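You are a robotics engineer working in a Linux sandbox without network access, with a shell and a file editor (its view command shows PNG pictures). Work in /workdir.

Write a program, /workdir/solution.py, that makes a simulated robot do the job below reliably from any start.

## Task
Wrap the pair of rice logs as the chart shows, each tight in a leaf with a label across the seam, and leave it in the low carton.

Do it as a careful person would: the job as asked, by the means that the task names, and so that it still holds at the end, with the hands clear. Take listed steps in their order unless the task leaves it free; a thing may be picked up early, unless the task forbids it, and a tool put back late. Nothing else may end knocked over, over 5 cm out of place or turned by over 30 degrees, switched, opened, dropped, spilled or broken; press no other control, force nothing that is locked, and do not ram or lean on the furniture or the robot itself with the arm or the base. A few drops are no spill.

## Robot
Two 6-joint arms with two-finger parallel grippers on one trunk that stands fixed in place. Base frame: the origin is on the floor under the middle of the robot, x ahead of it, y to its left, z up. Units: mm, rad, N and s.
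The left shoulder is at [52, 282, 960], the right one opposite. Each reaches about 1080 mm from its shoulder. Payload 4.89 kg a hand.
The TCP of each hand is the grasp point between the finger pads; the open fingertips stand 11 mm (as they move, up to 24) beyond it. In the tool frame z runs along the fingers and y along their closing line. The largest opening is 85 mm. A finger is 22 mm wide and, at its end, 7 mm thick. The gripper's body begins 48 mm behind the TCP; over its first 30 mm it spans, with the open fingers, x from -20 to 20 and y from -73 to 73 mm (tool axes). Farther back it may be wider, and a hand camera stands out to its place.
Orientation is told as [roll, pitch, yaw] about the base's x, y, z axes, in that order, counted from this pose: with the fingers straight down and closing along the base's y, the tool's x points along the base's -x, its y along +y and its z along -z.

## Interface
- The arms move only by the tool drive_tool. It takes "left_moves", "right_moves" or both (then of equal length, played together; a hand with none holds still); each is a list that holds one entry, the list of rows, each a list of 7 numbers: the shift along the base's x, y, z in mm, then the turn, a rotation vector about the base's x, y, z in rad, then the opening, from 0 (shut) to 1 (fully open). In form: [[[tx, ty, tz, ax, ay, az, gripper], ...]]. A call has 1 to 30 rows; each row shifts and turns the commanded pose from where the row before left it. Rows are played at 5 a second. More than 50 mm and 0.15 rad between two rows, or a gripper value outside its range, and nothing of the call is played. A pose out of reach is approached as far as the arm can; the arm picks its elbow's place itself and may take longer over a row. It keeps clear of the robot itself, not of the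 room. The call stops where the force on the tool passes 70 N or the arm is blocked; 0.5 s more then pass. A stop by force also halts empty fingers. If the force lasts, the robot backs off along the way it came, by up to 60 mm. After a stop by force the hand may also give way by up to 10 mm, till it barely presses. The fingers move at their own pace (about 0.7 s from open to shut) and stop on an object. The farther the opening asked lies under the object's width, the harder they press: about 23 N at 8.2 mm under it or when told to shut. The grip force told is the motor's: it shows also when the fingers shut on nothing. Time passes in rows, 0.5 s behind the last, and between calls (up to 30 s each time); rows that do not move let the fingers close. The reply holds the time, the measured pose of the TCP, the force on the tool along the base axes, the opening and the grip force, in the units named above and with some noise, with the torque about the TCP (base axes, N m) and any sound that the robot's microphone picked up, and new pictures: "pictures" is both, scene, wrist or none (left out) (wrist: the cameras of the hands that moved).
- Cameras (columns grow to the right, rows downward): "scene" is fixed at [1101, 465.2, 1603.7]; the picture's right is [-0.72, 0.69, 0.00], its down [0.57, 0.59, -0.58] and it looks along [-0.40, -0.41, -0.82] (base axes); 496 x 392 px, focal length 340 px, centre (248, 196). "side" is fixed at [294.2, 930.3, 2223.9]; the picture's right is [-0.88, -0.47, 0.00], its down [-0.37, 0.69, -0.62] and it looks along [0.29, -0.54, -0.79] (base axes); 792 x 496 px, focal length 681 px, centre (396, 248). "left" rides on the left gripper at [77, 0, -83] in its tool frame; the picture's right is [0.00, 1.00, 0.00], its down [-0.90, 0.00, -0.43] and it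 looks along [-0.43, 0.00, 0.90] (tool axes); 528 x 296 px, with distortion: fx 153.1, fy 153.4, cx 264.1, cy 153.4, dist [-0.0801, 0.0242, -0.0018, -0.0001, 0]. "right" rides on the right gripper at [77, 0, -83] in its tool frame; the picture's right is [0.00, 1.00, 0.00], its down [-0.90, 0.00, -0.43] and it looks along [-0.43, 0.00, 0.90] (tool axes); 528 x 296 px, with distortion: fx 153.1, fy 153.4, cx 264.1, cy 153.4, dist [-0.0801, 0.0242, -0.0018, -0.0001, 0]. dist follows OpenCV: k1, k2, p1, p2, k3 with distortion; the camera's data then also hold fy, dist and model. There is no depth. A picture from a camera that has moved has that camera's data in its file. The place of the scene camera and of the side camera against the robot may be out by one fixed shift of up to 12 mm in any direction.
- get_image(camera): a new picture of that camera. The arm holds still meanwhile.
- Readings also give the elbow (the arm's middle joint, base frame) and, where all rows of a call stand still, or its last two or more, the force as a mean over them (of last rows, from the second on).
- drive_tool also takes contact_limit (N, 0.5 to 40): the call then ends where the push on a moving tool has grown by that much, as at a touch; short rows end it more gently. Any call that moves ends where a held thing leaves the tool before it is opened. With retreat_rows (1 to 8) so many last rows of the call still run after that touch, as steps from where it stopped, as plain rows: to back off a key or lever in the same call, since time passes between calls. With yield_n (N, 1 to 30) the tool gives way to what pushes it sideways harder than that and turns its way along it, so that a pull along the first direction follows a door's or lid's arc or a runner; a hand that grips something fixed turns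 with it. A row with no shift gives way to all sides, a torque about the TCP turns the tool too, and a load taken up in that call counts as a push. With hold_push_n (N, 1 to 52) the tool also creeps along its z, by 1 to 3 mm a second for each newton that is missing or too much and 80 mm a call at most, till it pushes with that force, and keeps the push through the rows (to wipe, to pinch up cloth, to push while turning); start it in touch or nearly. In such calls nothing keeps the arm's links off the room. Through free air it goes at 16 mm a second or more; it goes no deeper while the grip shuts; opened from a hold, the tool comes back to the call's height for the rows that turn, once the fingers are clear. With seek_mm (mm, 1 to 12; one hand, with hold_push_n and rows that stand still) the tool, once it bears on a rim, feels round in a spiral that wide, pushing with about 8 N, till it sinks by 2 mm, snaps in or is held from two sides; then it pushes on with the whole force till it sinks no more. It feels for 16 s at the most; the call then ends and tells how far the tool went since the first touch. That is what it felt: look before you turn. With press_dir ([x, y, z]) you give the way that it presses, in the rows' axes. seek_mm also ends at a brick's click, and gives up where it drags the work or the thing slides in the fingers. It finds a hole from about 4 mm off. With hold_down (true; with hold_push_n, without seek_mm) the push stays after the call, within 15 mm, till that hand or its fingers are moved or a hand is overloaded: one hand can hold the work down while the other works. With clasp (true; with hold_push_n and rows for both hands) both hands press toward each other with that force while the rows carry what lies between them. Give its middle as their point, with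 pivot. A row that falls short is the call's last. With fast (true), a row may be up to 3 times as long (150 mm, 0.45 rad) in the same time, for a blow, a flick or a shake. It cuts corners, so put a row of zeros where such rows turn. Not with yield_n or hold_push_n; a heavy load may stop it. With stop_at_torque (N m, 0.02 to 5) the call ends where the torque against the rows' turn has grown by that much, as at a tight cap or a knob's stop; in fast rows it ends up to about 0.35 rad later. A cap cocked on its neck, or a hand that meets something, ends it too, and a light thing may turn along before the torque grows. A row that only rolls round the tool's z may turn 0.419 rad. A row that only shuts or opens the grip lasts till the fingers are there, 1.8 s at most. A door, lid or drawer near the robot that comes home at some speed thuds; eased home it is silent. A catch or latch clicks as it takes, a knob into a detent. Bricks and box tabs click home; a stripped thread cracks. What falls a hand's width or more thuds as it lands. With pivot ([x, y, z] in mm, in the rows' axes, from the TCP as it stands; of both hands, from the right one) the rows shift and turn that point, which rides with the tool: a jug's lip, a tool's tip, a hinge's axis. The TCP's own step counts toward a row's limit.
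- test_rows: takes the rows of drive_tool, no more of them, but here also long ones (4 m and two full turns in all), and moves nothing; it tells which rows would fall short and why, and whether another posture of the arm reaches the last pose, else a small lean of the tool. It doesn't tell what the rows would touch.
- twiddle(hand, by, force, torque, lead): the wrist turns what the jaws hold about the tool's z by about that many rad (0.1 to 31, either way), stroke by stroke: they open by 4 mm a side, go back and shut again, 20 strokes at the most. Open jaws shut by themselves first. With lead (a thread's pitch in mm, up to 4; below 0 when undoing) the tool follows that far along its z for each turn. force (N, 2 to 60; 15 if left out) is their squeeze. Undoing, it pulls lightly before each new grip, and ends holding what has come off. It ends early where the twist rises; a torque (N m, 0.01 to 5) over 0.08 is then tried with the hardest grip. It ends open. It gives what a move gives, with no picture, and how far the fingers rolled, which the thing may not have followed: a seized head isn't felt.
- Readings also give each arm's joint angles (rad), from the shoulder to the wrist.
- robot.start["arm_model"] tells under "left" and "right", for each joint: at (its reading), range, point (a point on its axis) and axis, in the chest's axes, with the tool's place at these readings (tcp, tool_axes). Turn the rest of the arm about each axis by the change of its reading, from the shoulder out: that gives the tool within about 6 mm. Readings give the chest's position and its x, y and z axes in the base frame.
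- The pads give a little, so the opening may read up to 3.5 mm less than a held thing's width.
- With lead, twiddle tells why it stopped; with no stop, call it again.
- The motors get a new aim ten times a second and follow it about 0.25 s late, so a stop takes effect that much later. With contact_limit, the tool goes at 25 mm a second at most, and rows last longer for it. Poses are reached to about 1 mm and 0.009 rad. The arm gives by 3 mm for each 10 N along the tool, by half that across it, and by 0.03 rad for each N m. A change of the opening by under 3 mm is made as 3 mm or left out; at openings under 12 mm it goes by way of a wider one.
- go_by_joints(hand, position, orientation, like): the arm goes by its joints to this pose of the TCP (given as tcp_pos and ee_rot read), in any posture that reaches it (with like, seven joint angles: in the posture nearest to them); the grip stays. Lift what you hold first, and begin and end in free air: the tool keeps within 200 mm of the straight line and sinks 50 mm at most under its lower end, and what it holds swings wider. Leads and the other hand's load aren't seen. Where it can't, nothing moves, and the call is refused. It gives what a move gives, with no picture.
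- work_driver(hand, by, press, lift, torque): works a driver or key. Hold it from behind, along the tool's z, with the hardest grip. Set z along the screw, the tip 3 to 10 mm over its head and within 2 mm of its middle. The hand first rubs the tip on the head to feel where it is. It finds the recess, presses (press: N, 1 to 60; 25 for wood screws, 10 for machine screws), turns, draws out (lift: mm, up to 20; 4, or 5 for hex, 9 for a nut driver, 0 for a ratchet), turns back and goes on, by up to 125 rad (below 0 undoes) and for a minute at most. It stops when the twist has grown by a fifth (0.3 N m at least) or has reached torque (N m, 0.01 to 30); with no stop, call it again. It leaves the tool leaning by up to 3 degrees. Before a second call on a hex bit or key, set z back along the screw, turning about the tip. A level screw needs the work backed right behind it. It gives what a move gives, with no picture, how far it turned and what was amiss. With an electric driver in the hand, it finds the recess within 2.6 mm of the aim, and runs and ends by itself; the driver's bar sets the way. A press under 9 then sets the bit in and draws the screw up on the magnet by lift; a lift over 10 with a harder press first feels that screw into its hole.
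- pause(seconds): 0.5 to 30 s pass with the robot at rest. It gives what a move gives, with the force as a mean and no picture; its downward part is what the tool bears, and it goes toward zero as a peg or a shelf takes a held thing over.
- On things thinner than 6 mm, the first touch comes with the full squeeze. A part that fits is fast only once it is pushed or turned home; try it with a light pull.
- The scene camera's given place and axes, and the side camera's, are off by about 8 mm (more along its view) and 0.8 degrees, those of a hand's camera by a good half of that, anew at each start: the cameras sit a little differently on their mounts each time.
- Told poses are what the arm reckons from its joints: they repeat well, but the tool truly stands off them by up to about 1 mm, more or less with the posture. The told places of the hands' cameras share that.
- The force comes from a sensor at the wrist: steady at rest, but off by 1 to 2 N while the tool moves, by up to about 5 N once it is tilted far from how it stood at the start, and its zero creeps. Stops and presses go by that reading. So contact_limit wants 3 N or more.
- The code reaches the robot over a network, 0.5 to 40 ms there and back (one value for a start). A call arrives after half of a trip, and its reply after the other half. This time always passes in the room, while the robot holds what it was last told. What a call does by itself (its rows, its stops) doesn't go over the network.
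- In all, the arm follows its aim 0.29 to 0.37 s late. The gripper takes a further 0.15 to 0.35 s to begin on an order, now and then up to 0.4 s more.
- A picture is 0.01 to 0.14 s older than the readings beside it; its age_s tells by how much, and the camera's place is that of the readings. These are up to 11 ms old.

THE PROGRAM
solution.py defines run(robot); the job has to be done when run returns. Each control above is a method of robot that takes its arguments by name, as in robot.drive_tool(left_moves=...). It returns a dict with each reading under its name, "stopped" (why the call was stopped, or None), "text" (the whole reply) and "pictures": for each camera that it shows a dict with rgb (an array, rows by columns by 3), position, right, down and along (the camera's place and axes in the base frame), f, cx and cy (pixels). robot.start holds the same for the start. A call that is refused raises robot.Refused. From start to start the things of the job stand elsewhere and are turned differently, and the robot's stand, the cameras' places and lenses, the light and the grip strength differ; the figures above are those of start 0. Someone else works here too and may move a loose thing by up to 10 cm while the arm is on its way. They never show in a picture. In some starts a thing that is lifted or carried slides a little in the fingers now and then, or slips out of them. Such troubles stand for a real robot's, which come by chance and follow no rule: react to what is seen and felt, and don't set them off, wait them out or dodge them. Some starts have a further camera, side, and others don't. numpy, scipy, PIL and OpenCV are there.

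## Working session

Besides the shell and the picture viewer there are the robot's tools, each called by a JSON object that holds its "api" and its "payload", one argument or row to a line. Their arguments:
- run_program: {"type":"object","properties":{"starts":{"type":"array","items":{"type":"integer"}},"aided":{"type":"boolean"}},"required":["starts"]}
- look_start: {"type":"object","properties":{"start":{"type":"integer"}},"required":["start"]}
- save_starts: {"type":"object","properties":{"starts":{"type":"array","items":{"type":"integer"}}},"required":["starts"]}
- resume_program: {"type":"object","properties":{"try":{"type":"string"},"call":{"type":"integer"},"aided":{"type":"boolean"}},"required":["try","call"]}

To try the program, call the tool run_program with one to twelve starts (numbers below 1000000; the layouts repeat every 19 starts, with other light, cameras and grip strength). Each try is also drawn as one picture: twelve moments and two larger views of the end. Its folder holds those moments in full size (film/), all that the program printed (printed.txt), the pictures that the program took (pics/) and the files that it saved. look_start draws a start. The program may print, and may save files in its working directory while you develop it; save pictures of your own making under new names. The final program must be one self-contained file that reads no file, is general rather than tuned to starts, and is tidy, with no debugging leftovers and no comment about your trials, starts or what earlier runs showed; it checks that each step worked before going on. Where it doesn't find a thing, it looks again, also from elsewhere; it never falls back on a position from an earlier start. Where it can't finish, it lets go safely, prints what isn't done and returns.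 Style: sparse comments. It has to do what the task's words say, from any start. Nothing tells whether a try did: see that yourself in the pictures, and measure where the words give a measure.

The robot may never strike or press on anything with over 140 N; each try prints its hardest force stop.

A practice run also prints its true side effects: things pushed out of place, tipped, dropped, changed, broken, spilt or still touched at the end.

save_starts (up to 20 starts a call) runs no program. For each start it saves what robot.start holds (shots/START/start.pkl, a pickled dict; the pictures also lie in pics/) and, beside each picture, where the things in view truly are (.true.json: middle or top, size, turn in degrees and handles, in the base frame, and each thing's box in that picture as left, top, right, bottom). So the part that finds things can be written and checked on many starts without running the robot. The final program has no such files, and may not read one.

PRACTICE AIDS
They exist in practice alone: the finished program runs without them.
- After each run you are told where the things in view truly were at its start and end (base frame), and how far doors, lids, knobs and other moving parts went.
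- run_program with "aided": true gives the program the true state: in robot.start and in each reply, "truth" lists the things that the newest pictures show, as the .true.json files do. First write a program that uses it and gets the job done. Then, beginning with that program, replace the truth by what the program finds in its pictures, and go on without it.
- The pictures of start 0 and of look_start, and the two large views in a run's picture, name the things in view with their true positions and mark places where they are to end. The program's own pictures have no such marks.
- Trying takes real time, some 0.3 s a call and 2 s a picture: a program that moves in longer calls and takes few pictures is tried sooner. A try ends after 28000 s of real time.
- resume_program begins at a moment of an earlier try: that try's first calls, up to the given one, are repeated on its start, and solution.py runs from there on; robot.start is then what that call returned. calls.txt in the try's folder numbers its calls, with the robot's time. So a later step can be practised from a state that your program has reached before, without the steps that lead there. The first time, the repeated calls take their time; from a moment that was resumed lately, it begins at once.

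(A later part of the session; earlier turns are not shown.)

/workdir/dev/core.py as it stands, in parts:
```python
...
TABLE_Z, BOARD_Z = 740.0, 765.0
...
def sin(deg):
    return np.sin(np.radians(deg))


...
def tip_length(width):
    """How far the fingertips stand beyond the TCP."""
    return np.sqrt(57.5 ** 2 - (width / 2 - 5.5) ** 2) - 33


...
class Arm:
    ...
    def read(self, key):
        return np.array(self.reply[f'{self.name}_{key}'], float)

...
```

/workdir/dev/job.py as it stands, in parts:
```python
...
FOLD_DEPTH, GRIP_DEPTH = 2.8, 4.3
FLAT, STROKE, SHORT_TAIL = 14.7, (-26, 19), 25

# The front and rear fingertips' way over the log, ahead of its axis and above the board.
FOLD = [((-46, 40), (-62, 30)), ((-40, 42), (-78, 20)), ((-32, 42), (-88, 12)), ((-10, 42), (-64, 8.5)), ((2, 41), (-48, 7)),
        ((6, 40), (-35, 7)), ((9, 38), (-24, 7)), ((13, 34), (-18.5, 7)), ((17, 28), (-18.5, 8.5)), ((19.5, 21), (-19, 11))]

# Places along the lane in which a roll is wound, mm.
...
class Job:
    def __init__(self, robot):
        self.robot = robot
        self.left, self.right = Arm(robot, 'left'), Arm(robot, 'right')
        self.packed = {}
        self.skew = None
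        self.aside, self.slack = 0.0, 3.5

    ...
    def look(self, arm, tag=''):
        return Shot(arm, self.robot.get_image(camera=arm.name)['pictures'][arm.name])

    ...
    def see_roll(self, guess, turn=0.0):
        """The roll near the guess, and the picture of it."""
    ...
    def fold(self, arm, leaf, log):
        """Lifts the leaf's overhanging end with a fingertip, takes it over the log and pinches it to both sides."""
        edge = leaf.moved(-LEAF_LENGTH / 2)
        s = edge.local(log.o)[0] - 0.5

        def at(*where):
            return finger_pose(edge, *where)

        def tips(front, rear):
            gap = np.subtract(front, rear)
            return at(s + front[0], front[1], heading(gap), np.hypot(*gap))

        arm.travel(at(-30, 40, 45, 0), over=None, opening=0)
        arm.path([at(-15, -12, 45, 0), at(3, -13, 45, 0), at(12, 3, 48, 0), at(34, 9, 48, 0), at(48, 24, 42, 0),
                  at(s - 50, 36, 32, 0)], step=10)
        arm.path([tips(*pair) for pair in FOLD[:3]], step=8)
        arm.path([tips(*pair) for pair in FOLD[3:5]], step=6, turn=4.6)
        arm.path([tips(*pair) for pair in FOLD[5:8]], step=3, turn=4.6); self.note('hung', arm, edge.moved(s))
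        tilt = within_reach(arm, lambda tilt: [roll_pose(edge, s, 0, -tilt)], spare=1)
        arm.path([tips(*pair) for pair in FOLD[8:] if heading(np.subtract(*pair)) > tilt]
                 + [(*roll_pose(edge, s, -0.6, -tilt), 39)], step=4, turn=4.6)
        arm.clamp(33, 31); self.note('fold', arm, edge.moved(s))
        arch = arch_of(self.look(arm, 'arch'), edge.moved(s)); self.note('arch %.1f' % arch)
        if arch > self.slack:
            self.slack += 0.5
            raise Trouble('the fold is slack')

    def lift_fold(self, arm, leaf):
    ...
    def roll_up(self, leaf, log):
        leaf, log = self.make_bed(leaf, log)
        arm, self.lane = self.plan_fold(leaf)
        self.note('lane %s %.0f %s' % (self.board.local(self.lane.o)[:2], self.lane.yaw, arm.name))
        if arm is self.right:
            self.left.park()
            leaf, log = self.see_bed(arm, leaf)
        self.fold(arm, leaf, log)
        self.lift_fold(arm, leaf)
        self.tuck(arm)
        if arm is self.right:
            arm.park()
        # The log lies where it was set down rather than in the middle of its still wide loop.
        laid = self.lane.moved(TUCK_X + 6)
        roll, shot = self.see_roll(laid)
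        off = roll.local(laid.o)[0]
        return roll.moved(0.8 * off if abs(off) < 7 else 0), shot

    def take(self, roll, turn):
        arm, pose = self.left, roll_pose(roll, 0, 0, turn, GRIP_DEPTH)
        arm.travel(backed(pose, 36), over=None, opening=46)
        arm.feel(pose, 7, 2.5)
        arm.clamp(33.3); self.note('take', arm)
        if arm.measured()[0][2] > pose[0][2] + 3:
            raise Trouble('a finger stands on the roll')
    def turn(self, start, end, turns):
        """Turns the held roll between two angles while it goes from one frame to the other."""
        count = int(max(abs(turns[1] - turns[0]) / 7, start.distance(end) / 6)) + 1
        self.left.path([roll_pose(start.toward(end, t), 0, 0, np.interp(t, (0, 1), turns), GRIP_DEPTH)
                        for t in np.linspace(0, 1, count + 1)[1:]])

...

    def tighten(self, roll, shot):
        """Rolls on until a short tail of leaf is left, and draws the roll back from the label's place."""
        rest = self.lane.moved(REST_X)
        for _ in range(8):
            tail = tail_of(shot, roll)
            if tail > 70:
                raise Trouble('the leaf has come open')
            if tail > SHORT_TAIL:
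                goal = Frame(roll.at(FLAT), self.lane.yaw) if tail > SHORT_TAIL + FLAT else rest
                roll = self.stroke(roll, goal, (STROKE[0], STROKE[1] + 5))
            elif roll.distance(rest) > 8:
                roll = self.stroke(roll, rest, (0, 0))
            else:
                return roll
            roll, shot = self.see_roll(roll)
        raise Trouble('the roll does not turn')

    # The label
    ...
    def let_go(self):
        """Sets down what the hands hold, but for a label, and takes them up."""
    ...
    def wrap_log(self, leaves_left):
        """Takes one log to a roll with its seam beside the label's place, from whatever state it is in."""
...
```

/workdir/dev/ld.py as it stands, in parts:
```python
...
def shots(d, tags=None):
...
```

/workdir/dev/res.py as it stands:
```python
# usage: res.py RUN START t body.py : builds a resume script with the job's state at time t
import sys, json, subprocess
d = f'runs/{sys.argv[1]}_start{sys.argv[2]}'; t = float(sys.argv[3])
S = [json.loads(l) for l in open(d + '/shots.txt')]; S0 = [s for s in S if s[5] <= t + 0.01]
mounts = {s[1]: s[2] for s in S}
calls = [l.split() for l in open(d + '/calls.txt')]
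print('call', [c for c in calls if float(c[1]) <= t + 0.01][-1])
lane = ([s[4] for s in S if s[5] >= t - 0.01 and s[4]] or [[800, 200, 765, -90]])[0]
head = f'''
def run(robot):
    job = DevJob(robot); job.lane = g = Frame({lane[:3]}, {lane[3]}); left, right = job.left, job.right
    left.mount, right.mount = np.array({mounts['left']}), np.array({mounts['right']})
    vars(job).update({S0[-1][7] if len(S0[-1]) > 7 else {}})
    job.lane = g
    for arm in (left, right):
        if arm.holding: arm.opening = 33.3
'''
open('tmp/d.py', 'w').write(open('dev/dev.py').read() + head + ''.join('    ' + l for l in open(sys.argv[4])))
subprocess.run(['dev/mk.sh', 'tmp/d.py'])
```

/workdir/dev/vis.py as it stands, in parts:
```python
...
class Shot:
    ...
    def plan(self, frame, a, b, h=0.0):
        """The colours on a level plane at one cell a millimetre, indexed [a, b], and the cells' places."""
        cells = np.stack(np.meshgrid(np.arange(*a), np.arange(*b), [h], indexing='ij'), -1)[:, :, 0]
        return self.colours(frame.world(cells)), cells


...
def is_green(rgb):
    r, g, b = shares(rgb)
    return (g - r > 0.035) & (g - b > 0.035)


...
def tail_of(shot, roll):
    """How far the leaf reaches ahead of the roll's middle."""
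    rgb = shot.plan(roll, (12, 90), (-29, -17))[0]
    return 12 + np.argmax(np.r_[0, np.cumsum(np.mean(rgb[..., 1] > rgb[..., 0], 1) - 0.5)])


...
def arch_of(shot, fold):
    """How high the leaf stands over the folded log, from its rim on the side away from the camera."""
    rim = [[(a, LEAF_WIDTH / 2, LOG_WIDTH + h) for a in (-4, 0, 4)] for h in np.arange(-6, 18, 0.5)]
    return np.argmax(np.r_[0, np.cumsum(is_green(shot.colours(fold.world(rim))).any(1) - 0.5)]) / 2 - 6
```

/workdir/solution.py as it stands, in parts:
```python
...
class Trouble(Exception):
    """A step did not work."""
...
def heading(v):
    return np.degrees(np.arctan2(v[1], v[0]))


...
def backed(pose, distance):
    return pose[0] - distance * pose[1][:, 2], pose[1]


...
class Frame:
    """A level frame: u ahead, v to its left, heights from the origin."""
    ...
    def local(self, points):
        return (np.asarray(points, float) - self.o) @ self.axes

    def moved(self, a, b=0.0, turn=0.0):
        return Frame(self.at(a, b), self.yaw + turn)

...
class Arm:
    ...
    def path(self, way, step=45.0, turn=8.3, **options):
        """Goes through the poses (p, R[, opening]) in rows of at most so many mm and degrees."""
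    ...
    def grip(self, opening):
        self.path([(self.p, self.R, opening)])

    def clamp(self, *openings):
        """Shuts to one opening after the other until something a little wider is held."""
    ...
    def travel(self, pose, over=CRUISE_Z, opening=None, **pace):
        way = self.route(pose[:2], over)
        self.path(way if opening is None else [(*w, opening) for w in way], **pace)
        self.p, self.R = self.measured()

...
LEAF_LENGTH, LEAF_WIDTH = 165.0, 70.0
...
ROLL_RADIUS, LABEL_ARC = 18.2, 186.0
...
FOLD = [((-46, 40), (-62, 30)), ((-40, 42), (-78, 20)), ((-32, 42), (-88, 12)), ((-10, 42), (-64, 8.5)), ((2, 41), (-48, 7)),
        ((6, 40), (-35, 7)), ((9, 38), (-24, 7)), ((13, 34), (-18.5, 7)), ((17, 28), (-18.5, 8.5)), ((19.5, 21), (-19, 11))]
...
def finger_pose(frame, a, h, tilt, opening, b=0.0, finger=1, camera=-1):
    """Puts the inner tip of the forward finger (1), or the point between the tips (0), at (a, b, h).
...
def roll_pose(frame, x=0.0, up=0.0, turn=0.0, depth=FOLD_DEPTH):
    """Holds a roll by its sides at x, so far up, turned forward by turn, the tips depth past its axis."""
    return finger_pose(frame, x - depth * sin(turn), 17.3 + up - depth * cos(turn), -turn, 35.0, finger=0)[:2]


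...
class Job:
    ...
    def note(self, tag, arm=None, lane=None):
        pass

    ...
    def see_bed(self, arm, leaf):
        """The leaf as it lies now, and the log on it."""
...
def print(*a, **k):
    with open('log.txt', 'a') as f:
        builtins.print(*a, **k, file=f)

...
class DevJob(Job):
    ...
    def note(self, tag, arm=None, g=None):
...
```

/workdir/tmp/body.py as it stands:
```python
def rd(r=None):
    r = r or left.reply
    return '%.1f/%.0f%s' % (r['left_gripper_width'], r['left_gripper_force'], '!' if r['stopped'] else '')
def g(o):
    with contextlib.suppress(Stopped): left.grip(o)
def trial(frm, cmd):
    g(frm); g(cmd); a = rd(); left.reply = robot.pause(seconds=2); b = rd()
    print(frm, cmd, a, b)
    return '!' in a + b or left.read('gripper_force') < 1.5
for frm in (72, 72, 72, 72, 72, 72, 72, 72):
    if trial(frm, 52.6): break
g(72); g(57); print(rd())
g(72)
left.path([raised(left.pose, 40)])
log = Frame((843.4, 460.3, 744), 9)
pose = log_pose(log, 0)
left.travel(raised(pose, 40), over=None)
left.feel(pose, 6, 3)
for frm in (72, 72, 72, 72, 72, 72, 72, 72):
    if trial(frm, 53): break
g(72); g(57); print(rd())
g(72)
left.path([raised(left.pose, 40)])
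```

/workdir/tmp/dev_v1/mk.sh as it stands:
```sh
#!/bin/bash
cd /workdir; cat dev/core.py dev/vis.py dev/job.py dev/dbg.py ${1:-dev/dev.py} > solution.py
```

```bash
cd /workdir && ls -d runs/* | awk -F_ '{print $1}' | uniq -c | tail -22 | tr '\n' ' '; echo; for f in $(ls -d runs/0[34]*/log.txt); do if grep -q "hung.*|" $f; then echo "== $f"; grep -E "^(hung|fold|drawn|arch).*" $f | head -6; fi; done | tail -90
```

```text
      1 runs/030       1 runs/031      10 runs/032       1 runs/033       9 runs/034       1 runs/035       1 runs/036       1 runs/037       1 runs/038       1 runs/039       8 runs/040       1 runs/041       3 runs/042       1 runs/043       1 runs/044       1 runs/045       2 runs/046       2 runs/047       1 runs/048      11 runs/049       1 runs/050       1 runs/051 
fold t85 Fz-0 w34.9 g10 | in(33/32 h1 b-0) out(55/54 h0 b-0) top 35 log(1 -0 h17) box 34
hung t94 Fz-1 w34.9 g9 | in(106/111 h79 b0) out(61/64 h19 b5) top 120 log(85 2 h102) box 34
hung t100 Fz1 w36.0 g19 | in(-13/-9 h2 b-2) out(13/14 h0 b5) top 52 log(1 1 h31) box 47
drawn t104 Fz5 w34.9 g14 | in(-28/-26 h1 b-2) out(11/14 h0 b5) top 39 log(-21 1 h18) box 45
hung t321 Fz-0 w41.0 g0 | in(41/43 h23 b0) out(57/57 h0 b-1) top 36 log(-0 -2 h17) box 33
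== runs/034_start314/log.txt
hung t131 Fz0 w42.0 g0 | in(38/40 h24 b2) out(55/55 h0 b0) top 38 log(-1 1 h17) box 33
fold t136 Fz0 w34.9 g12 | in(26/26 h1 b1) out(55/55 h0 b0) top 37 log(-0 0 h17) box 33
hung t144 Fz-0 w34.9 g13 | in(101/104 h84 b1) out(67/69 h19 b4) top 122 log(83 3 h104) box 33
hung t150 Fz-1 w35.6 g18 | in(-7/-2 h2 b-2) out(21/24 h0 b5) top 53 log(1 -0 h31) box 46
drawn t155 Fz3 w35.1 g18 | in(-21/-18 h1 b-2) out(21/24 h0 b5) top 42 log(-20 0 h18) box 44
hung t364 Fz-0 w41.6 g0 | in(32/34 h24 b1) out(53/53 h0 b-0) top 41 log(1 1 h17) box 34
== runs/034_start315/log.txt
hung t78 Fz0 w41.6 g0 | in(39/41 h24 b-0) out(56/55 h0 b-1) top 38 log(0 -0 h17) box 33
fold t82 Fz0 w34.7 g12 | in(30/30 h1 b-1) out(56/55 h0 b-1) top 35 log(0 -0 h17) box 33
hung t90 Fz-0 w34.7 g13 | in(104/109 h80 b-1) out(56/62 h18 b3) top 120 log(87 3 h102) box 33
hung t95 Fz3 w35.2 g16 | in(-12/-9 h3 b-1) out(14/20 h0 b8) top 51 log(1 3 h31) box 47
drawn t100 Fz8 w35.2 g14 | in(-27/-25 h1 b-0) out(13/20 h0 b8) top 39 log(-21 3 h18) box 45
hung t277 Fz0 w41.3 g0 | in(34/36 h22 b-0) out(55/54 h0 b-1) top 39 log(1 -1 h17) box 34
== runs/034_start317/log.txt
hung t79 Fz-3 w42.2 g0 | in(40/42 h26 b2) out(57/57 h0 b1) top 37 log(0 0 h17) box 33
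fold t84 Fz-1 w34.7 g10 | in(30/29 h1 b1) out(57/57 h0 b1) top 35 log(0 0 h17) box 33
hung t95 Fz-1 w34.7 g10 | in(101/108 h80 b0) out(57/62 h15 b7) top 118 log(84 -0 h100) box 34
hung t100 Fz-4 w35.7 g13 | in(-12/-5 h2 b-2) out(16/21 h0 b8) top 52 log(-1 -2 h31) box 47
drawn t105 Fz2 w35.4 g12 | in(-28/-23 h0 b-2) out(15/21 h0 b8) top 40 log(-22 -1 h18) box 45
hung t312 Fz-0 w41.5 g0 | in(33/34 h24 b0) out(54/54 h0 b-0) top 42 log(0 -0 h17) box 34
== runs/034_start318/log.txt
hung t80 Fz-0 w41.6 g0 | in(35/36 h22 b0) out(53/53 h0 b-0) top 39 log(-0 -3 h17) box 34
fold t85 Fz-0 w34.8 g9 | in(33/28 h1 b-1) out(54/53 h0 b-0) top 35 log(-1 -2 h17) box 33
hung t96 Fz-0 w34.8 g9 | in(106/110 h78 b-2) out(53/58 h18 b4) top 119 log(87 1 h101) box 33
hung t101 Fz1 w35.1 g15 | in(-14/-8 h2 b-2) out(8/12 h0 b9) top 52 log(-0 2 h31) box 48
drawn t106 Fz7 w34.8 g11 | in(-29/-26 h0 b-1) out(6/12 h0 b9) top 41 log(-21 2 h18) box 45
hung t307 Fz-1 w42.0 g0 | in(36/37 h22 b0) out(55/54 h0 b-0) top 39 log(0 -0 h17) box 34
== runs/034_start319/log.txt
hung t81 Fz-2 w41.6 g1 | in(38/39 h24 b3) out(55/55 h0 b2) top 40 log(-0 1 h17) box 33
fold t85 Fz-0 w35.1 g4 | in(35/34 h1 b2) out(55/55 h0 b2) top 35 log(1 1 h17) box 34
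hung t93 Fz-1 w35.1 g4 | in(105/106 h78 b0) out(62/62 h19 b3) top 120 log(85 1 h102) box 34
hung t98 Fz-1 w35.9 g8 | in(-13/-12 h2 b1) out(15/13 h0 b2) top 52 log(0 1 h31) box 48
drawn t103 Fz2 w35.1 g6 | in(-28/-30 h1 b1) out(15/13 h0 b2) top 38 log(-22 1 h18) box 46
hung t282 Fz-2 w42.1 g0 | in(36/37 h22 b2) out(55/54 h0 b1) top 39 log(0 1 h17) box 34
== runs/034_start320/log.txt
hung t90 Fz-1 w41.9 g0 | in(40/41 h24 b0) out(56/56 h0 b0) top 36 log(1 1 h17) box 33
fold t94 Fz-0 w34.6 g6 | in(30/30 h1 b1) out(56/56 h0 b0) top 35 log(0 1 h17) box 34
hung t104 Fz-1 w34.6 g7 | in(103/105 h82 b2) out(61/63 h18 b8) top 121 log(84 4 h103) box 34
hung t110 Fz-2 w36.3 g10 | in(-10/-6 h3 b-1) out(18/22 h0 b7) top 52 log(1 2 h31) box 48
drawn t114 Fz4 w35.6 g8 | in(-27/-23 h0 b-2) out(17/22 h0 b7) top 39 log(-20 2 h18) box 45
hung t318 Fz2 w41.2 g0 | in(38/40 h22 b1) out(55/55 h0 b0) top 37 log(0 0 h17) box 34
== runs/034_start321/log.txt
hung t86 Fz1 w40.8 g0 | in(30/32 h22 b0) out(53/53 h0 b-0) top 42 log(-1 -0 h17) box 34
fold t90 Fz-0 w34.8 g10 | in(33/33 h1 b0) out(53/53 h0 b-0) top 35 log(-0 -0 h17) box 34
hung t98 Fz-1 w34.8 g7 | in(105/109 h80 b-1) out(57/59 h21 b5) top 121 log(85 1 h104) box 34
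hung t103 Fz-1 w36.4 g11 | in(-12/-8 h2 b-2) out(13/15 h0 b4) top 51 log(2 -0 h30) box 48
drawn t107 Fz4 w35.6 g8 | in(-28/-27 h1 b-1) out(13/15 h0 b4) top 38 log(-20 1 h18) box 45
hung t315 Fz3 w41.2 g0 | in(36/36 h22 b1) out(55/55 h0 b-0) top 39 log(-1 -0 h17) box 33
== runs/034_start322/log.txt
hung t78 Fz-0 w41.1 g0 | in(35/37 h22 b1) out(53/54 h0 b0) top 41 log(-0 0 h17) box 34
fold t83 Fz1 w35.1 g8 | in(33/34 h1 b1) out(53/54 h0 b0) top 35 log(1 0 h17) box 34
hung t91 Fz0 w34.8 g7 | in(105/110 h80 b-2) out(51/55 h22 b2) top 121 log(85 -0 h103) box 34
hung t96 Fz-1 w35.9 g12 | in(-10/-9 h2 b-1) out(13/15 h0 b4) top 51 log(3 0 h31) box 47
drawn t101 Fz5 w35.1 g8 | in(-27/-27 h1 b-0) out(13/15 h0 b4) top 38 log(-20 0 h18) box 45
hung t293 Fz-0 w41.4 g0 | in(34/37 h23 b2) out(55/55 h0 b1) top 40 log(-1 -0 h17) box 33
== runs/041_start326/log.txt
hung t298 Fz0 w34.8 g6 | in(103/103 h92 b-1) out(65/66 h22 b0) top 129 log(85 2 h102) box 35
hung t305 Fz1 w36.4 g14 | in(-0/2 h6 b1) out(19/21 h0 b4) top 56 log(1 5 h31) box 47
drawn t309 Fz5 w35.6 g12 | in(-15/-15 h0 b2) out(19/19 h0 b3) top 46 log(-20 6 h18) box 44
== runs/043_start323/log.txt
hung t320 Fz-0 w34.8 g6 | in(101/103 h77 b-0) out(64/67 h20 b3) top 120 log(84 -1 h101) box 34
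hung t326 Fz2 w36.8 g13 | in(-12/-9 h3 b-1) out(14/13 h0 b2) top 52 log(2 -1 h31) box 47
drawn t330 Fz6 w35.6 g10 | in(-28/-27 h1 b-1) out(13/13 h0 b2) top 39 log(-19 -1 h18) box 45
hung t341 Fz0 w46.4 g0 | in(-28/-27 h2 b-1) out(13/13 h0 b2) top 36 log(-15 -1 h18) box 47
hung t342 Fz4 w36.8 g13 | in(-29/-28 h1 b-1) out(13/13 h0 b2) top 37 log(-18 -1 h17) box 47
hung t344 Fz3 w36.0 g11 | in(-61/-62 h12 b-1) out(-26/-25 h0 b2) top 37 log(-44 -1 h18) box 39
== runs/046_start0/log.txt
hung t74 Fz-2 w41.2 g0 | in(39/42 h24 b1) out(57/58 h0 b-0) top 38 log(1 1 h17) box 33
fold t78 Fz0 w34.6 g4 | in(29/31 h1 b-0) out(57/58 h0 b-0) top 35 log(1 1 h17) box 33
arch 0.0
== runs/047_start0/log.txt
hung t77 Fz-2 w41.6 g0 | in(34/35 h22 b-0) out(54/54 h0 b-0) top 40 log(1 -1 h17) box 34
fold t82 Fz-0 w35.3 g5 | in(32/34 h1 b1) out(54/54 h0 b0) top 35 log(2 -2 h17) box 34
arch -0.5
hung t90 Fz-1 w35.3 g4 | in(104/105 h79 b-1) out(62/62 h19 b2) top 120 log(84 -1 h103) box 33
hung t95 Fz-3 w36.3 g7 | in(-11/-11 h4 b-1) out(17/16 h0 b1) top 52 log(1 -0 h31) box 47
drawn t99 Fz2 w35.6 g6 | in(-27/-27 h1 b-1) out(17/16 h0 b1) top 38 log(-20 -0 h18) box 45
== runs/048_start1/log.txt
hung t132 Fz-0 w41.9 g0 | in(41/42 h25 b1) out(57/57 h0 b1) top 37 log(0 2 h17) box 33
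fold t136 Fz-1 w34.7 g6 | in(30/29 h1 b-0) out(57/57 h0 b1) top 35 log(0 2 h17) box 34
arch 1.5
hung t146 Fz-1 w34.7 g5 | in(102/105 h80 b-1) out(60/63 h17 b6) top 120 log(84 4 h102) box 33
hung t152 Fz-1 w36.3 g10 | in(-12/-6 h2 b-2) out(17/22 h0 b8) top 51 log(1 2 h31) box 47
drawn t156 Fz2 w35.6 g8 | in(-29/-24 h0 b-3) out(17/21 h0 b8) top 39 log(-22 1 h18) box 45
```

```bash
cd /workdir && cat dev/ld.py && grep -n "get_image" runs/049_start349/calls.txt | sed -n 1,16p | tr '\n' ';'; echo; sed -n 30,70p runs/049_start349/log.txt | cut -c1-110
```

```text
import sys, glob, json, re
exec(open('dev/core.py').read() + open('dev/vis.py').read())
np.set_printoptions(precision=1, suppress=True, linewidth=200)
class A: pass
def shots(d, tags=None):
    fs = sorted((f for f in glob.glob(d + '/pics/*.png') if '/000_' not in f), key=lambda f: int(f.split('/')[-1].split('_')[0]))
    for l, f in zip(open(d + '/shots.txt'), fs):
        s = json.loads(l)
        if tags and s[0] not in tags: continue
        pic = json.load(open(f[:-4] + '.json')); pic['rgb'] = cv2.imread(f)[..., ::-1]
        arm = A(); arm.mount = np.array(s[2])
        yield f, s, Shot(arm, pic)
3:3 3.9 s get_image;5:5 7.1 s get_image;7:7 10.2 s get_image;9:9 13.3 s get_image;12:12 21.3 s get_image;14:14 26.8 s get_image;16:16 29.9 s get_image;18:18 33.0 s get_image;20:20 36.6 s get_image;22:22 37.6 s get_image;25:25 40.4 s get_image;28:28 42.3 s get_image;31:31 48.4 s get_image;33:33 51.8 s get_image;44:44 66.1 s get_image;52:52 85.3 s get_image;
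take t165 Fz4 w36.4 g19
roll [-51.   -1.8] yaw 1.9 tail 29 turn 180 fit 1.00 0.88
take t178 Fz9 w35.1 g14
A stroke failed: a finger stands on the roll
roll [-52.2  -1.7] yaw 1.5 tail 31 turn 180 fit 1.00 0.88
take t187 Fz11 w35.1 g11
A stroke failed: a finger stands on the roll
roll [-52.8  -1.3] yaw 1.5 tail 31 turn 180 fit 1.00 0.90
Trying again: the roll does not turn
trouble
roll [-52.2  -1.7] yaw 1.5 tail 29 turn 180 fit 1.00 0.90
take t205 Fz10 w36.0 g15
A stroke failed: a finger stands on the roll
roll [-53.3  -1.7] yaw 1.6 tail 30 turn 180 fit 1.00 0.90
take t215 Fz3 w36.8 g19
roll [-50.1   0.7] yaw -1.1 tail 28 turn 180 fit 1.00 1.00
take t226 Fz1 w36.8 g22
roll [-72.2  -1.7] yaw 5.1 tail 35 turn 180 fit 1.00 0.67
A stroke failed: stopped in row 8 (left hand): the force on the tool changed by as much as was asked; the comm
roll [-74.1  -0.1] yaw 3.2 tail 39 turn 180 fit 1.00 0.88
A stroke failed: stopped in row 8 (left hand): the force on the tool changed by as much as was asked; the comm
roll [-73.4  -1. ] yaw 2.9 tail 40 turn 180 fit 1.00 0.88
A stroke failed: stopped in row 8 (left hand): the force on the tool changed by as much as was asked; the comm
roll [-74.    0.7] yaw 1.9 tail 40 turn 180 fit 1.00 0.92
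A stroke failed: stopped in row 8 (left hand): the force on the tool changed by as much as was asked; the comm
roll [-73.7  -0.1] yaw 2.1 tail 40 turn 180 fit 1.00 0.88
A stroke failed: stopped in row 8 (left hand): the force on the tool changed by as much as was asked; the comm
roll [-72.3  -1.1] yaw 2.2 tail 39 turn 180 fit 1.00 0.82
Trying again: the roll does not turn
trouble
roll [-72.9  -0.2] yaw 3.4 tail 37 turn 180 fit 1.00 0.90
A stroke failed: stopped in row 8 (left hand): the force on the tool changed by as much as was asked; the comm
roll [-72.9  -0.4] yaw 2.0 tail 39 turn 180 fit 1.00 0.88
A stroke failed: stopped in row 8 (left hand): the force on the tool changed by as much as was asked; the comm
roll [-72.8  -0.7] yaw 2.1 tail 39 turn 180 fit 1.00 0.86
A stroke failed: stopped in row 8 (left hand): the force on the tool changed by as much as was asked; the comm
roll [-73.7   1. ] yaw 1.9 tail 40 turn 180 fit 1.00 0.86
A stroke failed: stopped in row 8 (left hand): the force on the tool changed by as much as was asked; the comm
roll [-73.3   0.7] yaw 1.6 tail 40 turn 180 fit 1.00 0.86
A stroke failed: stopped in row 8 (left hand): the force on the tool changed by as much as was asked; the comm
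roll [-72.7  -0.1] yaw 2.0 tail 39 turn 180 fit 1.00 0.84
```

```bash
cd /workdir && cat > tmp/b.py <<'E'
arm = left
guess = Frame((805, 191, 765), -8)
leaf, log = job.see_bed(arm, guess)
edge = leaf.moved(-LEAF_LENGTH / 2)
s = edge.local(log.o)[0] - 0.5
F = edge.moved(s)
def N(tag):
    print(tag, end=' '); job.note('hung', arm, F)
def at(*where):
    return finger_pose(edge, *where)
def tips(front, rear):
    gap = np.subtract(front, rear)
    return at(s + front[0], front[1], heading(gap), np.hypot(*gap))
N('before')
arm.travel(at(-30, 40, 45, 0), over=None, opening=0)
arm.path([at(-15, -12, 45, 0), at(3, -13, 45, 0), at(12, 3, 48, 0), at(34, 9, 48, 0), at(48, 24, 42, 0), at(s - 50, 36, 32, 0)], step=10); N('up')
arm.path([tips(*pair) for pair in FOLD[:3]], step=8); N('0-2')
for i in range(3, 10):
    arm.path([tips(*FOLD[i])], step=6 if i < 5 else 3, turn=4.6); N(i)
arm.path([(*roll_pose(edge, s, -0.6, 0), 39)], step=4, turn=4.6); N('down')
arm.clamp(33, 31); N('clamp')
E
python3 dev/res.py 049 349 66.1 tmp/b.py && python3 -m py_compile solution.py; grep -E '"(lay_log|see_bed|fold|find)"' runs/049_start349/trace.txt | head -12 | cut -c1-200
```

```text
call ['44', '66.1', 's', 'get_image']
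["left", ["travel", "find", "survey"], 3.9, [780.0, 170.0, 1045.0], [-0.3, 0.1, -0.5], [0.1, -0.2, 0.0], [-0.4, 0.1, 0.1], 85.3, 0.2, null]
["right", ["travel", "find", "survey"], 36.6, [777.0, -247.6, 1045.1], [-0.0, 0.1, -0.0], [0.1, -0.1, -0.3], [-0.1, 1.2, -1.3], 85.3, 0.0, null]
["right", ["travel", "find", "survey"], 37.6, [777.0, -247.6, 1045.1], [-0.0, 0.2, -0.0], [0.0, -0.1, 0.2], [-0.5, 1.0, -0.8], 85.3, 0.1, null]
["right", ["travel", "find", "see_holder"], 40.4, [952.0, -153.0, 901.0], [-0.2, 0.1, 0.2], [-0.1, 0.1, -0.2], [-0.7, 1.3, -0.1], 85.3, 0.1, null]
["right", ["travel", "find", "see_holder"], 42.2, [951.7, -154.7, 901.0], [0.4, -0.5, -0.5], [0.0, -0.1, -0.1], [-0.8, 1.5, -1.1], 85.3, 0.1, null]
["left", ["travel", "find", "take_stock"], 48.4, [820.2, 240.4, 1035.0], [0.1, 0.6, -0.1], [0.2, 0.2, -0.1], [-0.2, 0.3, -0.2], 85.3, 0.1, null]
["left", ["travel", "find", "lay_log"], 51.8, [736.1, 382.4, 839.0], [-0.1, -0.4, 0.1], [-0.3, -0.3, -0.3], [0.3, 0.1, 0.5], 85.3, 0.0, null]
["left", ["travel", "lay_log", "make_bed"], 53.4, [736.4, 382.7, 807.0], [-0.1, -0.0, 0.1], [0.4, 0.0, 0.1], [0.0, 0.2, 0.3], 72.4, 0.1, null]
["left", ["feel", "lay_log", "make_bed"], 55.6, [736.4, 382.7, 769.0], [0.1, -0.3, -0.4], [-0.2, 0.2, 0.1], [-0.4, 0.2, 0.1], 72.4, 0.1, null]
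["left", ["grip", "clamp", "lay_log"], 57.7, [736.4, 382.7, 769.0], [0.2, -0.3, 0.1], [-0.2, 0.2, 0.1], [-0.6, -0.1, 0.4], 55.2, 9.4, null]
["left", ["lay_log", "make_bed", "roll_up"], 58.6, [736.4, 382.7, 781.0], [0.0, -0.3, -1.1], [-0.2, 0.2, 0.1], [0.1, 0.2, -0.7], 55.2, 9.4, null]
["left", ["travel", "lay_log", "make_bed"], 60.8, [834.7, 188.0, 810.7], [0.0, -0.6, -0.5], [-0.1, 0.0, 0.4], [-0.2, -0.1, 0.0], 55.2, 8.7, null]
```

{"api": "resume_program", "payload": {
  "try": "049_start349",
  "call": 44,
  "aided": true
}}

```text
start 349: the program ran to its end; ended at 90 s after 26 calls; force stops 0; side effects: wr leaf is still touched; picture: runs/052_start349/film.png
truly, at the start (base frame, mm): low carton top [764.0, -217.0, 744.0], turned -103.0 degrees; long banana leaf middle [805.0, 191.0, 765.0], its own corners [[892.0, 215.0, 765.0], [728.0, 237.0, 765.0], [719.0, 167.0, 765.0], [883.0, 146.0, 765.0]], 100% lying open; long banana leaf middle [790.0, 72.0, 765.0], its own corners [[876.0, 96.0, 765.0], [713.0, 118.0, 765.0], [703.0, 48.0, 765.0], [867.0, 27.0, 765.0]], 100% lying open; sticky rice log middle [735.0, 380.0, 760.0], turned 18.0 degrees; sticky rice log middle [802.0, 402.0, 760.0], turned 18.0 degrees; sticky label middle [891.0, -197.0, 834.0], its own corners [[868.0, -202.0, 858.0], [888.0, -221.0, 858.0], [913.0, -193.0, 809.0], [893.0, -174.0, 809.0]], 71% lying open; sticky label middle [931.0, -234.0, 834.0], its own corners [[908.0, -238.0, 858.0], [928.0, -257.0, 858.0], [953.0, -229.0, 809.0], [933.0, -211.0, 809.0]], 73% lying open; small blue tray middle [769.0, 391.0, 745.0], turned -72.0 degrees; low carton middle [764.0, -217.0, 760.0], turned -103.0 degrees; wrapping board middle [825.0, 128.0, 752.0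], turned -97.0 degrees
truly, at the end (base frame, mm): low carton top [764.0, -217.0, 744.0], turned -103.0 degrees; long banana leaf middle [844.0, 186.0, 777.0], its own corners [[892.0, 215.0, 765.0], [867.0, 219.0, 766.0], [859.0, 150.0, 766.0], [883.0, 146.0, 766.0]], 46% lying open; long banana leaf middle [790.0, 72.0, 765.0], its own corners [[876.0, 96.0, 765.0], [713.0, 118.0, 765.0], [703.0, 48.0, 765.0], [867.0, 27.0, 765.0]], 100% lying open; sticky rice log middle [835.0, 188.0, 782.0], turned -8.0 degrees; sticky rice log middle [802.0, 402.0, 760.0], turned 18.0 degrees; sticky label middle [891.0, -197.0, 834.0], its own corners [[868.0, -202.0, 858.0], [888.0, -221.0, 858.0], [913.0, -193.0, 809.0], [893.0, -174.0, 809.0]], 71% lying open; sticky label middle [931.0, -234.0, 834.0], its own corners [[908.0, -238.0, 858.0], [928.0, -257.0, 858.0], [953.0, -229.0, 809.0], [933.0, -211.0, 809.0]], 73% lying open; wrapping board middle [825.0, 128.0, 752.0], turned -97.0 degrees; small blue tray middle [769.0, 391.0, 745.0], turned -72.0 degrees; wrapping chart middle [1076.0, 281.0, 873.0], turned -83.0 degrees; low carton middle [764.0, -217.0, 760.0], turned -103.0 degrees; label holder middle [957.0, -165.0, 791.0], turned -42.0 degrees
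```

```bash
cd /workdir && cat runs/052_start349/log.txt; cut -c1-170 runs/052_start349/trace.txt | tail -9; cat > tmp/tails.py <<'E'
exec(open('dev/ld.py').read())
for d in sorted(glob.glob('runs/04[6-9]_start*')):
    T = [json.loads(l) for l in open(d + '/trace.txt')] if glob.glob(d + '/trace.txt') else []
    if not glob.glob(d + '/shots.txt'): continue
    for f, s, shot in shots(d, ['arch']):
        r = [t for t in T if abs(t[2] - s[5]) < 0.01 and t[0] == s[1]][-1]
        # tool axes from the camera's
        C = np.column_stack([(0, 1, 0), (-0.903, 0, -0.43), (-0.43, 0, 0.903)])
        R = shot.axes @ C.T
        tips = np.array(r[3]) + R[:, 2] * tip_length(35)
        tilt = np.degrees(np.arccos(-R[2, 2]))
        fr = Frame((*tips[:2], BOARD_Z), heading(-R[:, 1])).moved(-FOLD_DEPTH * sin(tilt))
        rgb = shot.plan(fr, (12, 90), (17, 29))[0]
        g = is_green(rgb).mean(1)
        print(d[5:], s[1], 't%.0f tilt %.0f' % (s[5], tilt), 'tail', tail_of(shot, fr), 12 + np.argmax(np.r_[0, np.cumsum(g - .5)]), 'arch', arch_of(shot, fr), 'dz', r[4][2], 'Fz', r[6][2], 'w', r[7], 'g', r[8])
E
python3 tmp/tails.py
```

```text
bed fit 0.93
before hung t67 Fz0 w85.3 g0 | in(-111/-111 h0 b-0) out(54/54 h0 b-0) top 1 log(-1 1 h17) box 33
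up hung t75 Fz-2 w0.0 g32 | in(-50/-52 h83 b0) out(54/54 h0 b-0) top 83 log(-1 1 h17) box 33
0-2 hung t77 Fz-0 w63.1 g0 | in(-6/-7 h80 b-0) out(54/54 h0 b-0) top 81 log(-1 1 h17) box 33
3 hung t78 Fz-2 w63.1 g0 | in(27/28 h54 b1) out(54/54 h0 b-0) top 54 log(-1 1 h17) box 33
4 hung t79 Fz-2 w60.3 g0 | in(31/32 h43 b1) out(54/54 h0 b-0) top 44 log(-1 1 h17) box 33
5 hung t81 Fz-1 w52.4 g0 | in(30/31 h40 b0) out(54/54 h0 b-0) top 41 log(-1 1 h17) box 33
6 hung t82 Fz-2 w45.2 g0 | in(29/30 h33 b0) out(54/54 h0 b-0) top 41 log(-1 1 h17) box 33
7 hung t84 Fz-1 w39.6 g1 | in(28/31 h22 b1) out(54/54 h0 b-0) top 43 log(-1 1 h17) box 34
8 hung t85 Fz-1 w39.6 g0 | in(31/33 h13 b1) out(54/54 h0 b-0) top 41 log(-0 1 h17) box 35
9 hung t86 Fz-1 w39.6 g0 | in(31/33 h4 b1) out(54/54 h0 b-0) top 39 log(-0 1 h17) box 34
down hung t88 Fz-0 w39.6 g0 | in(32/34 h1 b0) out(54/54 h0 b-0) top 38 log(-0 1 h17) box 34
clamp hung t90 Fz-0 w34.9 g9 | in(29/30 h1 b0) out(54/54 h0 b-0) top 37 log(1 0 h17) box 34
["left", ["run", "<module>", "_run_code"], 78.1, [787.8, 193.7, 805.7], [0.8, 0.1, -0.1], [-0.0, -0.3, 0.0], [3.9, -0.2, -1.6], 63.1, 0.1, null]
["left", ["run", "<module>", "_run_code"], 79.4, [800.6, 192.1, 804.6], [0.7, -0.3, -0.4], [-0.0, -0.2, 0.0], [4.0, -1.1, -1.5], 60.3, 0.0, null]
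["left", ["run", "<module>", "_run_code"], 80.7, [806.8, 191.3, 804.5], [0.8, -0.8, -0.0], [0.3, -0.1, 0.0], [5.0, -0.7, -0.9], 52.4, 0.1, null]
["left", ["run", "<module>", "_run_code"], 82.4, [811.7, 190.6, 803.5], [0.0, -0.5, -0.4], [-0.0, -0.1, -0.1], [4.8, -0.4, -1.6], 45.2, 0.1, null]
["left", ["run", "<module>", "_run_code"], 83.5, [816.8, 190.0, 802.5], [0.2, -0.3, 0.5], [-0.1, -0.1, 0.0], [4.5, -0.1, -1.3], 39.6, 0.7, null]
["left", ["run", "<module>", "_run_code"], 84.8, [822.5, 189.2, 803.0], [0.5, -0.3, 0.3], [0.2, -0.2, 0.0], [3.6, -0.5, -1.0], 39.6, 0.0, null]
["left", ["run", "<module>", "_run_code"], 86.3, [828.6, 188.5, 802.9], [0.5, -0.5, -0.1], [0.1, -0.2, -0.1], [1.8, -0.8, -0.7], 39.6, 0.1, null]
["left", ["run", "<module>", "_run_code"], 87.8, [834.0, 187.8, 802.1], [0.7, -0.9, -0.1], [0.4, -0.3, -0.1], [0.0, 0.0, -0.5], 39.6, 0.3, null]
["left", ["grip", "clamp", "run"], 89.7, [834.0, 187.8, 802.1], [0.6, -1.0, -0.0], [0.3, -0.3, -0.1], [-0.8, 0.0, -0.1], 34.9, 8.6, null]/workdir/tmp/tails.py:11: RuntimeWarning: invalid value encountered in arccos
  tilt = np.degrees(np.arccos(-R[2, 2]))
Traceback (most recent call last):
  File "/workdir/tmp/tails.py", line 12, in <module>
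    fr = Frame((*tips[:2], BOARD_Z), heading(-R[:, 1])).moved(-FOLD_DEPTH * sin(tilt))
                                                               ^^^^^^^^^^
NameError: name 'FOLD_DEPTH' is not defined
```

```bash
cd /workdir && sed -i 's/FOLD_DEPTH/2.8/; s/np.arccos(-R\[2, 2\])/np.arccos(min(1, -R[2, 2]))/' tmp/tails.py && python3 - <<'E'
import re
s=open('/workdir/tmp/tails.py').read()
s=s.replace("'w', r[7], 'g', r[8])","'w', r[7], 'g', r[8], '| pre', [(t[7], t[8]) for t in T if t[1][0] == 'fold' and s[5] - 9 < t[2] < s[5]][-2:])")
open('/workdir/tmp/tails.py','w').write(s)
E
python3 tmp/tails.py
```

```text
046_start0 left t78 tilt 0 tail 57 16 arch 0.0 dz 0.6 Fz 0.1 w 34.6 g 3.5 | pre []
047_start0 left t82 tilt 0 tail 54 16 arch -0.5 dz -0.2 Fz -0.1 w 35.3 g 4.9 | pre []
048_start1 right t136 tilt 0 tail 57 19 arch 1.5 dz -0.6 Fz -0.6 w 34.7 g 5.7 | pre []
048_start1 right t383 tilt 0 tail 55 17 arch 1.5 dz 0.5 Fz 0.6 w 34.7 g 4.5 | pre []
049_start344 left t88 tilt 0 tail 56 19 arch 2.0 dz 0.6 Fz 0.8 w 34.6 g 7.2 | pre [(41.6, 0.0), (38.8, 0.1)]
049_start344 right t346 tilt 0 tail 54 20 arch 1.0 dz -0.6 Fz 0.5 w 35.3 g 7.5 | pre [(41.6, 0.2), (39.5, 0.4)]
049_start346 left t82 tilt 0 tail 56 18 arch 2.0 dz 0.8 Fz 0.6 w 34.8 g 6.5 | pre [(41.6, 0.1), (38.8, 0.2)]
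049_start346 right t308 tilt 0 tail 55 17 arch 0.5 dz 0.1 Fz -0.1 w 34.8 g 6.9 | pre [(41.6, 0.1), (38.8, 0.0)]
049_start347 left t83 tilt 0 tail 53 24 arch 1.0 dz 0.7 Fz 0.2 w 34.8 g 5.2 | pre [(41.6, 0.5), (37.6, 0.1)]
049_start347 right t318 tilt 0 tail 55 15 arch 0.5 dz 0.8 Fz 0.9 w 34.8 g 4.7 | pre [(42.0, 0.1), (40.0, 0.2)]
049_start349 left t85 tilt 0 tail 50 21 arch 2.0 dz 1.5 Fz 4.3 w 35.6 g 16.0 | pre [(41.2, 0.0), (37.7, 2.7)]
049_start350 left t88 tilt 0 tail 56 22 arch 1.5 dz 0.1 Fz 0.1 w 34.8 g 8.1 | pre [(42.0, 0.0), (39.2, 0.0)]
049_start350 left t314 tilt 0 tail 56 18 arch 0.5 dz 0.2 Fz -0.5 w 34.8 g 7.3 | pre [(41.6, 0.2), (38.4, 0.0)]
049_start351 left t84 tilt 0 tail 55 19 arch 1.0 dz -0.2 Fz 2.7 w 34.8 g 7.1 | pre [(42.0, 0.0), (39.6, 0.0)]
049_start351 left t343 tilt 0 tail 55 18 arch 4.5 dz -0.4 Fz 1.0 w 34.8 g 8.2 | pre [(42.0, 0.0), (39.2, 0.1)]
049_start351 left t387 tilt 0 tail 55 19 arch 0.0 dz 1.3 Fz 1.3 w 34.8 g 6.1 | pre [(39.2, 0.3), (39.2, 0.3)]
049_start353 left t86 tilt 0 tail 54 21 arch 1.0 dz -0.0 Fz 0.6 w 34.8 g 9.3 | pre [(41.7, 0.1), (38.7, 0.4)]
049_start353 left t296 tilt 0 tail 53 15 arch 1.5 dz 0.4 Fz -0.1 w 34.8 g 5.3 | pre [(40.8, 0.3), (39.3, 0.2)]
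049_start355 left t86 tilt 0 tail 55 19 arch 0.5 dz -0.4 Fz 0.0 w 35.0 g 6.1 | pre [(41.0, 0.0), (39.1, 0.3)]
049_start355 right t315 tilt 0 tail 55 20 arch 1.0 dz -0.0 Fz 0.1 w 35.0 g 5.6 | pre [(42.2, 0.0), (39.9, 0.0)]
049_start358 left t86 tilt 0 tail 55 20 arch 5.0 dz -0.1 Fz 0.9 w 34.9 g 6.4 | pre [(41.8, 0.0), (38.2, 0.1)]
049_start358 left t116 tilt 0 tail 56 22 arch 0.5 dz 1.1 Fz 1.2 w 34.9 g 4.3 | pre [(41.8, 0.1), (40.7, 0.0)]
049_start358 right t356 tilt 0 tail 54 22 arch 0.0 dz -0.2 Fz 0.5 w 35.3 g 4.8 | pre [(40.0, 0.1), (40.0, 0.1)]
049_start359 left t87 tilt 0 tail 55 19 arch 1.5 dz -0.1 Fz -0.2 w 34.8 g 5.8 | pre [(41.1, 0.1), (38.7, 0.2)]
049_start359 left t317 tilt 0 tail 54 22 arch 0.0 dz -0.3 Fz -0.6 w 35.1 g 4.2 | pre [(41.6, 0.0), (39.5, 0.4)]
049_start360 left t89 tilt 0 tail 56 21 arch 1.5 dz 0.9 Fz 0.8 w 35.0 g 4.3 | pre [(41.4, 0.1), (39.9, 0.1)]
049_start360 left t317 tilt 0 tail 54 25 arch 0.5 dz 0.3 Fz 1.5 w 35.3 g 6.8 | pre [(42.2, 0.5), (39.1, 0.3)]
```

```bash
cd /workdir && python3 - <<'E'
p='dev/job.py'; s=open(p).read()
def rep(a,b):
    global s
    assert s.count(a)==1,(s.count(a),a)
    s=s.replace(a,b)
rep('''# The front and rear fingertips' way over the log, ahead of its axis and above the board.
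FOLD = [((-46, 40), (-62, 30)), ((-40, 42), (-78, 20)), ((-32, 42), (-88, 12)), ((-10, 42), (-64, 8.5)), ((2, 41), (-48, 7)),
        ((6, 40), (-35, 7)), ((9, 38), (-24, 7)), ((13, 34), (-18.5, 7)), ((17, 28), (-18.5, 8.5)), ((19.5, 21), (-19, 11))]
''','''# The front fingertip's way over the log: ahead of its axis, above the board, the hand's tilt, the opening.
STRADDLE = 41.5
FOLD = [(-46, 40, 32, 19), (-40, 42, 30, 44), (-32, 42, 28, 63.5), (-10, 42, 32, 63.5), (2, 41, 34, 60.5),
        (6, 40, 39, 52.5), (9, 38, 43, 45.5), (13, 34, 40.5, STRADDLE), (17, 28, 29, STRADDLE), (20, 21, 14.5, STRADDLE)]
''')
rep('''        def tips(front, rear):
            gap = np.subtract(front, rear)
            return at(s + front[0], front[1], heading(gap), np.hypot(*gap))

''','''        over = [at(s + a, *rest) for a, *rest in FOLD]
''')
rep('''        arm.path([tips(*pair) for pair in FOLD[:3]], step=8)
        arm.path([tips(*pair) for pair in FOLD[3:5]], step=6, turn=4.6)
        arm.path([tips(*pair) for pair in FOLD[5:8]], step=3, turn=4.6); self.note('hung', arm, edge.moved(s))
''','''        arm.path(over[:3], step=8)
        arm.path(over[3:5], step=6, turn=4.6)
        arm.path(over[5:8], step=3, turn=4.6); self.note('hung', arm, edge.moved(s))
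''')
rep('''        arm.path([tips(*pair) for pair in FOLD[8:] if heading(np.subtract(*pair)) > tilt]
                 + [(*roll_pose(edge, s, -0.6, -tilt), 39)], step=4, turn=4.6)
''','''        down = [pose for pose, row in zip(over[8:], FOLD[8:]) if row[2] > tilt]
        arm.path([*down, roll_pose(edge, s, -0.6, -tilt)], step=4, turn=4.6); self.note('down', arm)
''')
rep('''        arch = arch_of(self.look(arm, 'arch'), edge.moved(s)); self.note('arch %.1f' % arch)
        if arch > self.slack:
            self.slack += 0.5
            raise Trouble('the fold is slack')
''','''        shot = self.look(arm, 'arch')
        arch, tail = arch_of(shot, edge.moved(s)), tail_of(shot, edge.moved(s)); self.note('arch %.1f tail %d' % (arch, tail))
        if arch > 3.5 + self.leeway or tail < 52 - 2 * self.leeway:
            self.leeway += 0.5
            raise Trouble('the fold is slack, or the log has turned in it')
''')
rep("self.aside, self.slack = 0.0, 3.5","self.aside = self.leeway = 0.0")
rep('''        off = roll.local(laid.o)[0]
        return roll.moved(0.8 * off if abs(off) < 7 else 0), shot

    def take(self, roll, turn):
        arm, pose = self.left, roll_pose(roll, 0, 0, turn, GRIP_DEPTH)
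        arm.travel(backed(pose, 36), over=None, opening=46)
''','''        off = roll.local(laid.o)[0]
        if off > 11 and tail_of(shot, roll) < 40:
            self.unroll(roll, shot)
        return roll.moved(0.8 * off if abs(off) < 7 else 0), shot

    def take(self, roll, turn, opening=46):
        arm, pose = self.left, roll_pose(roll, 0, 0, turn, GRIP_DEPTH)
        arm.travel(backed(pose, 36), over=None, opening=opening)
''')
rep('''    def tighten(self, roll, shot):''','''    def unroll(self, roll, shot):
        """Turns a roll that has gone wrong backward, so that its leaf springs open and can be folded anew."""
        for _ in range(6):
            roll = roll.moved(np.clip((tail_of(shot, roll) - ROLL_RADIUS) / 2, 0, 7))
            with contextlib.suppress(Trouble):
                self.take(roll, STROKE[1], opening=62)
                self.turn(roll, self.lane, STROKE[::-1])
                roll = self.lane
            self.note('hung', self.left, self.lane)
            self.left.grip(62)
            self.left.path([backed(self.left.pose, 40)], step=15)
            roll, shot = self.see_roll(roll)
        raise Trouble('the roll does not open')

    def tighten(self, roll, shot):''')
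rep('''            roll, shot = self.see_roll(roll)
        raise Trouble('the roll does not turn')
''','''            roll, shot = self.see_roll(roll)
        self.unroll(roll, shot)
''')
open(p,'w').write(s)
E
cat > tmp/b.py <<'E'
job.leeway = 0.0
job.labelled = False
try:
    roll, shot = job.see_roll(g.moved(-16))
    job.unroll(roll, shot)
except Trouble as e:
    print('Trouble', e)
job.note('trouble', None, g)
job.let_go()
try:
    roll = job.wrap_log(2)
    job.note('trouble', None, job.lane)
except Trouble as e:
    print('Trouble', e)
E
python3 dev/dry2.py 0 7 2>&1 | tail -5; python3 dev/res.py 049 349 108.5 tmp/b.py && python3 -m py_compile solution.py
```

```text
0 t503 277 (48, 'right', ['travel', 'find', 'see_holder']) (405, 'right', ['travel', 'calibrate', 'survey']) 
     spare [(10, 'left'), (-24, 'right')]; Trying again: the fold is slack, or the log has turned in it; spare [(10, 'left'), (-24, 'right')]; Trying again: the fold is slack, or the log has turned in it; spare [(10, 'left'), (-24, 'right')]; Trying again: the fold is slack, or the log has turned in it; spare [(10, 'left'), (-24, 'right')]; Trying again: the fold is slack, or the log has turned in it; spare [(10, 'left'), (-24, 'right')]; Trying again: the fold is slack, or the log has turned in it; spare [(10, 'left'), (-24, 'right')]; Trying again: the fold is slack, or the log has turned in it; spare [(10, 'left'), (-24, 'right')]; Trying again: the fold is slack, or the log has turned in it; spare [(10, 'left'), (-24, 'right')]; Trying again: the fold is slack, or the log has turned in it; spare [(10, 'left'), (-24, 'right')]; Not done: 2 of the two rolls not wrapped, labelled and packed, since the fold is slack, or the log has turned in it.;
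7 t496 277 (14, 'right', ['travel', 'calibrate', 'survey']) (344, 'right', ['travel', 'calibrate', 'survey']) 
     spare [(10, 'left'), (-76, 'right')]; Trying again: the fold is slack, or the log has turned in it; spare [(10, 'left'), (-76, 'right')]; Trying again: the fold is slack, or the log has turned in it; spare [(10, 'left'), (-76, 'right')]; Trying again: the fold is slack, or the log has turned in it; spare [(10, 'left'), (-76, 'right')]; Trying again: the fold is slack, or the log has turned in it; spare [(10, 'left'), (-76, 'right')]; Trying again: the fold is slack, or the log has turned in it; spare [(10, 'left'), (-76, 'right')]; Trying again: the fold is slack, or the log has turned in it; spare [(10, 'left'), (-76, 'right')]; Trying again: the fold is slack, or the log has turned in it; spare [(10, 'left'), (-76, 'right')]; Trying again: the fold is slack, or the log has turned in it; spare [(10, 'left'), (-76, 'right')]; Not done: 2 of the two rolls not wrapped, labelled and packed, since the fold is slack, or the log has turned in it.;
call ['61', '108.5', 's', 'get_image']
```

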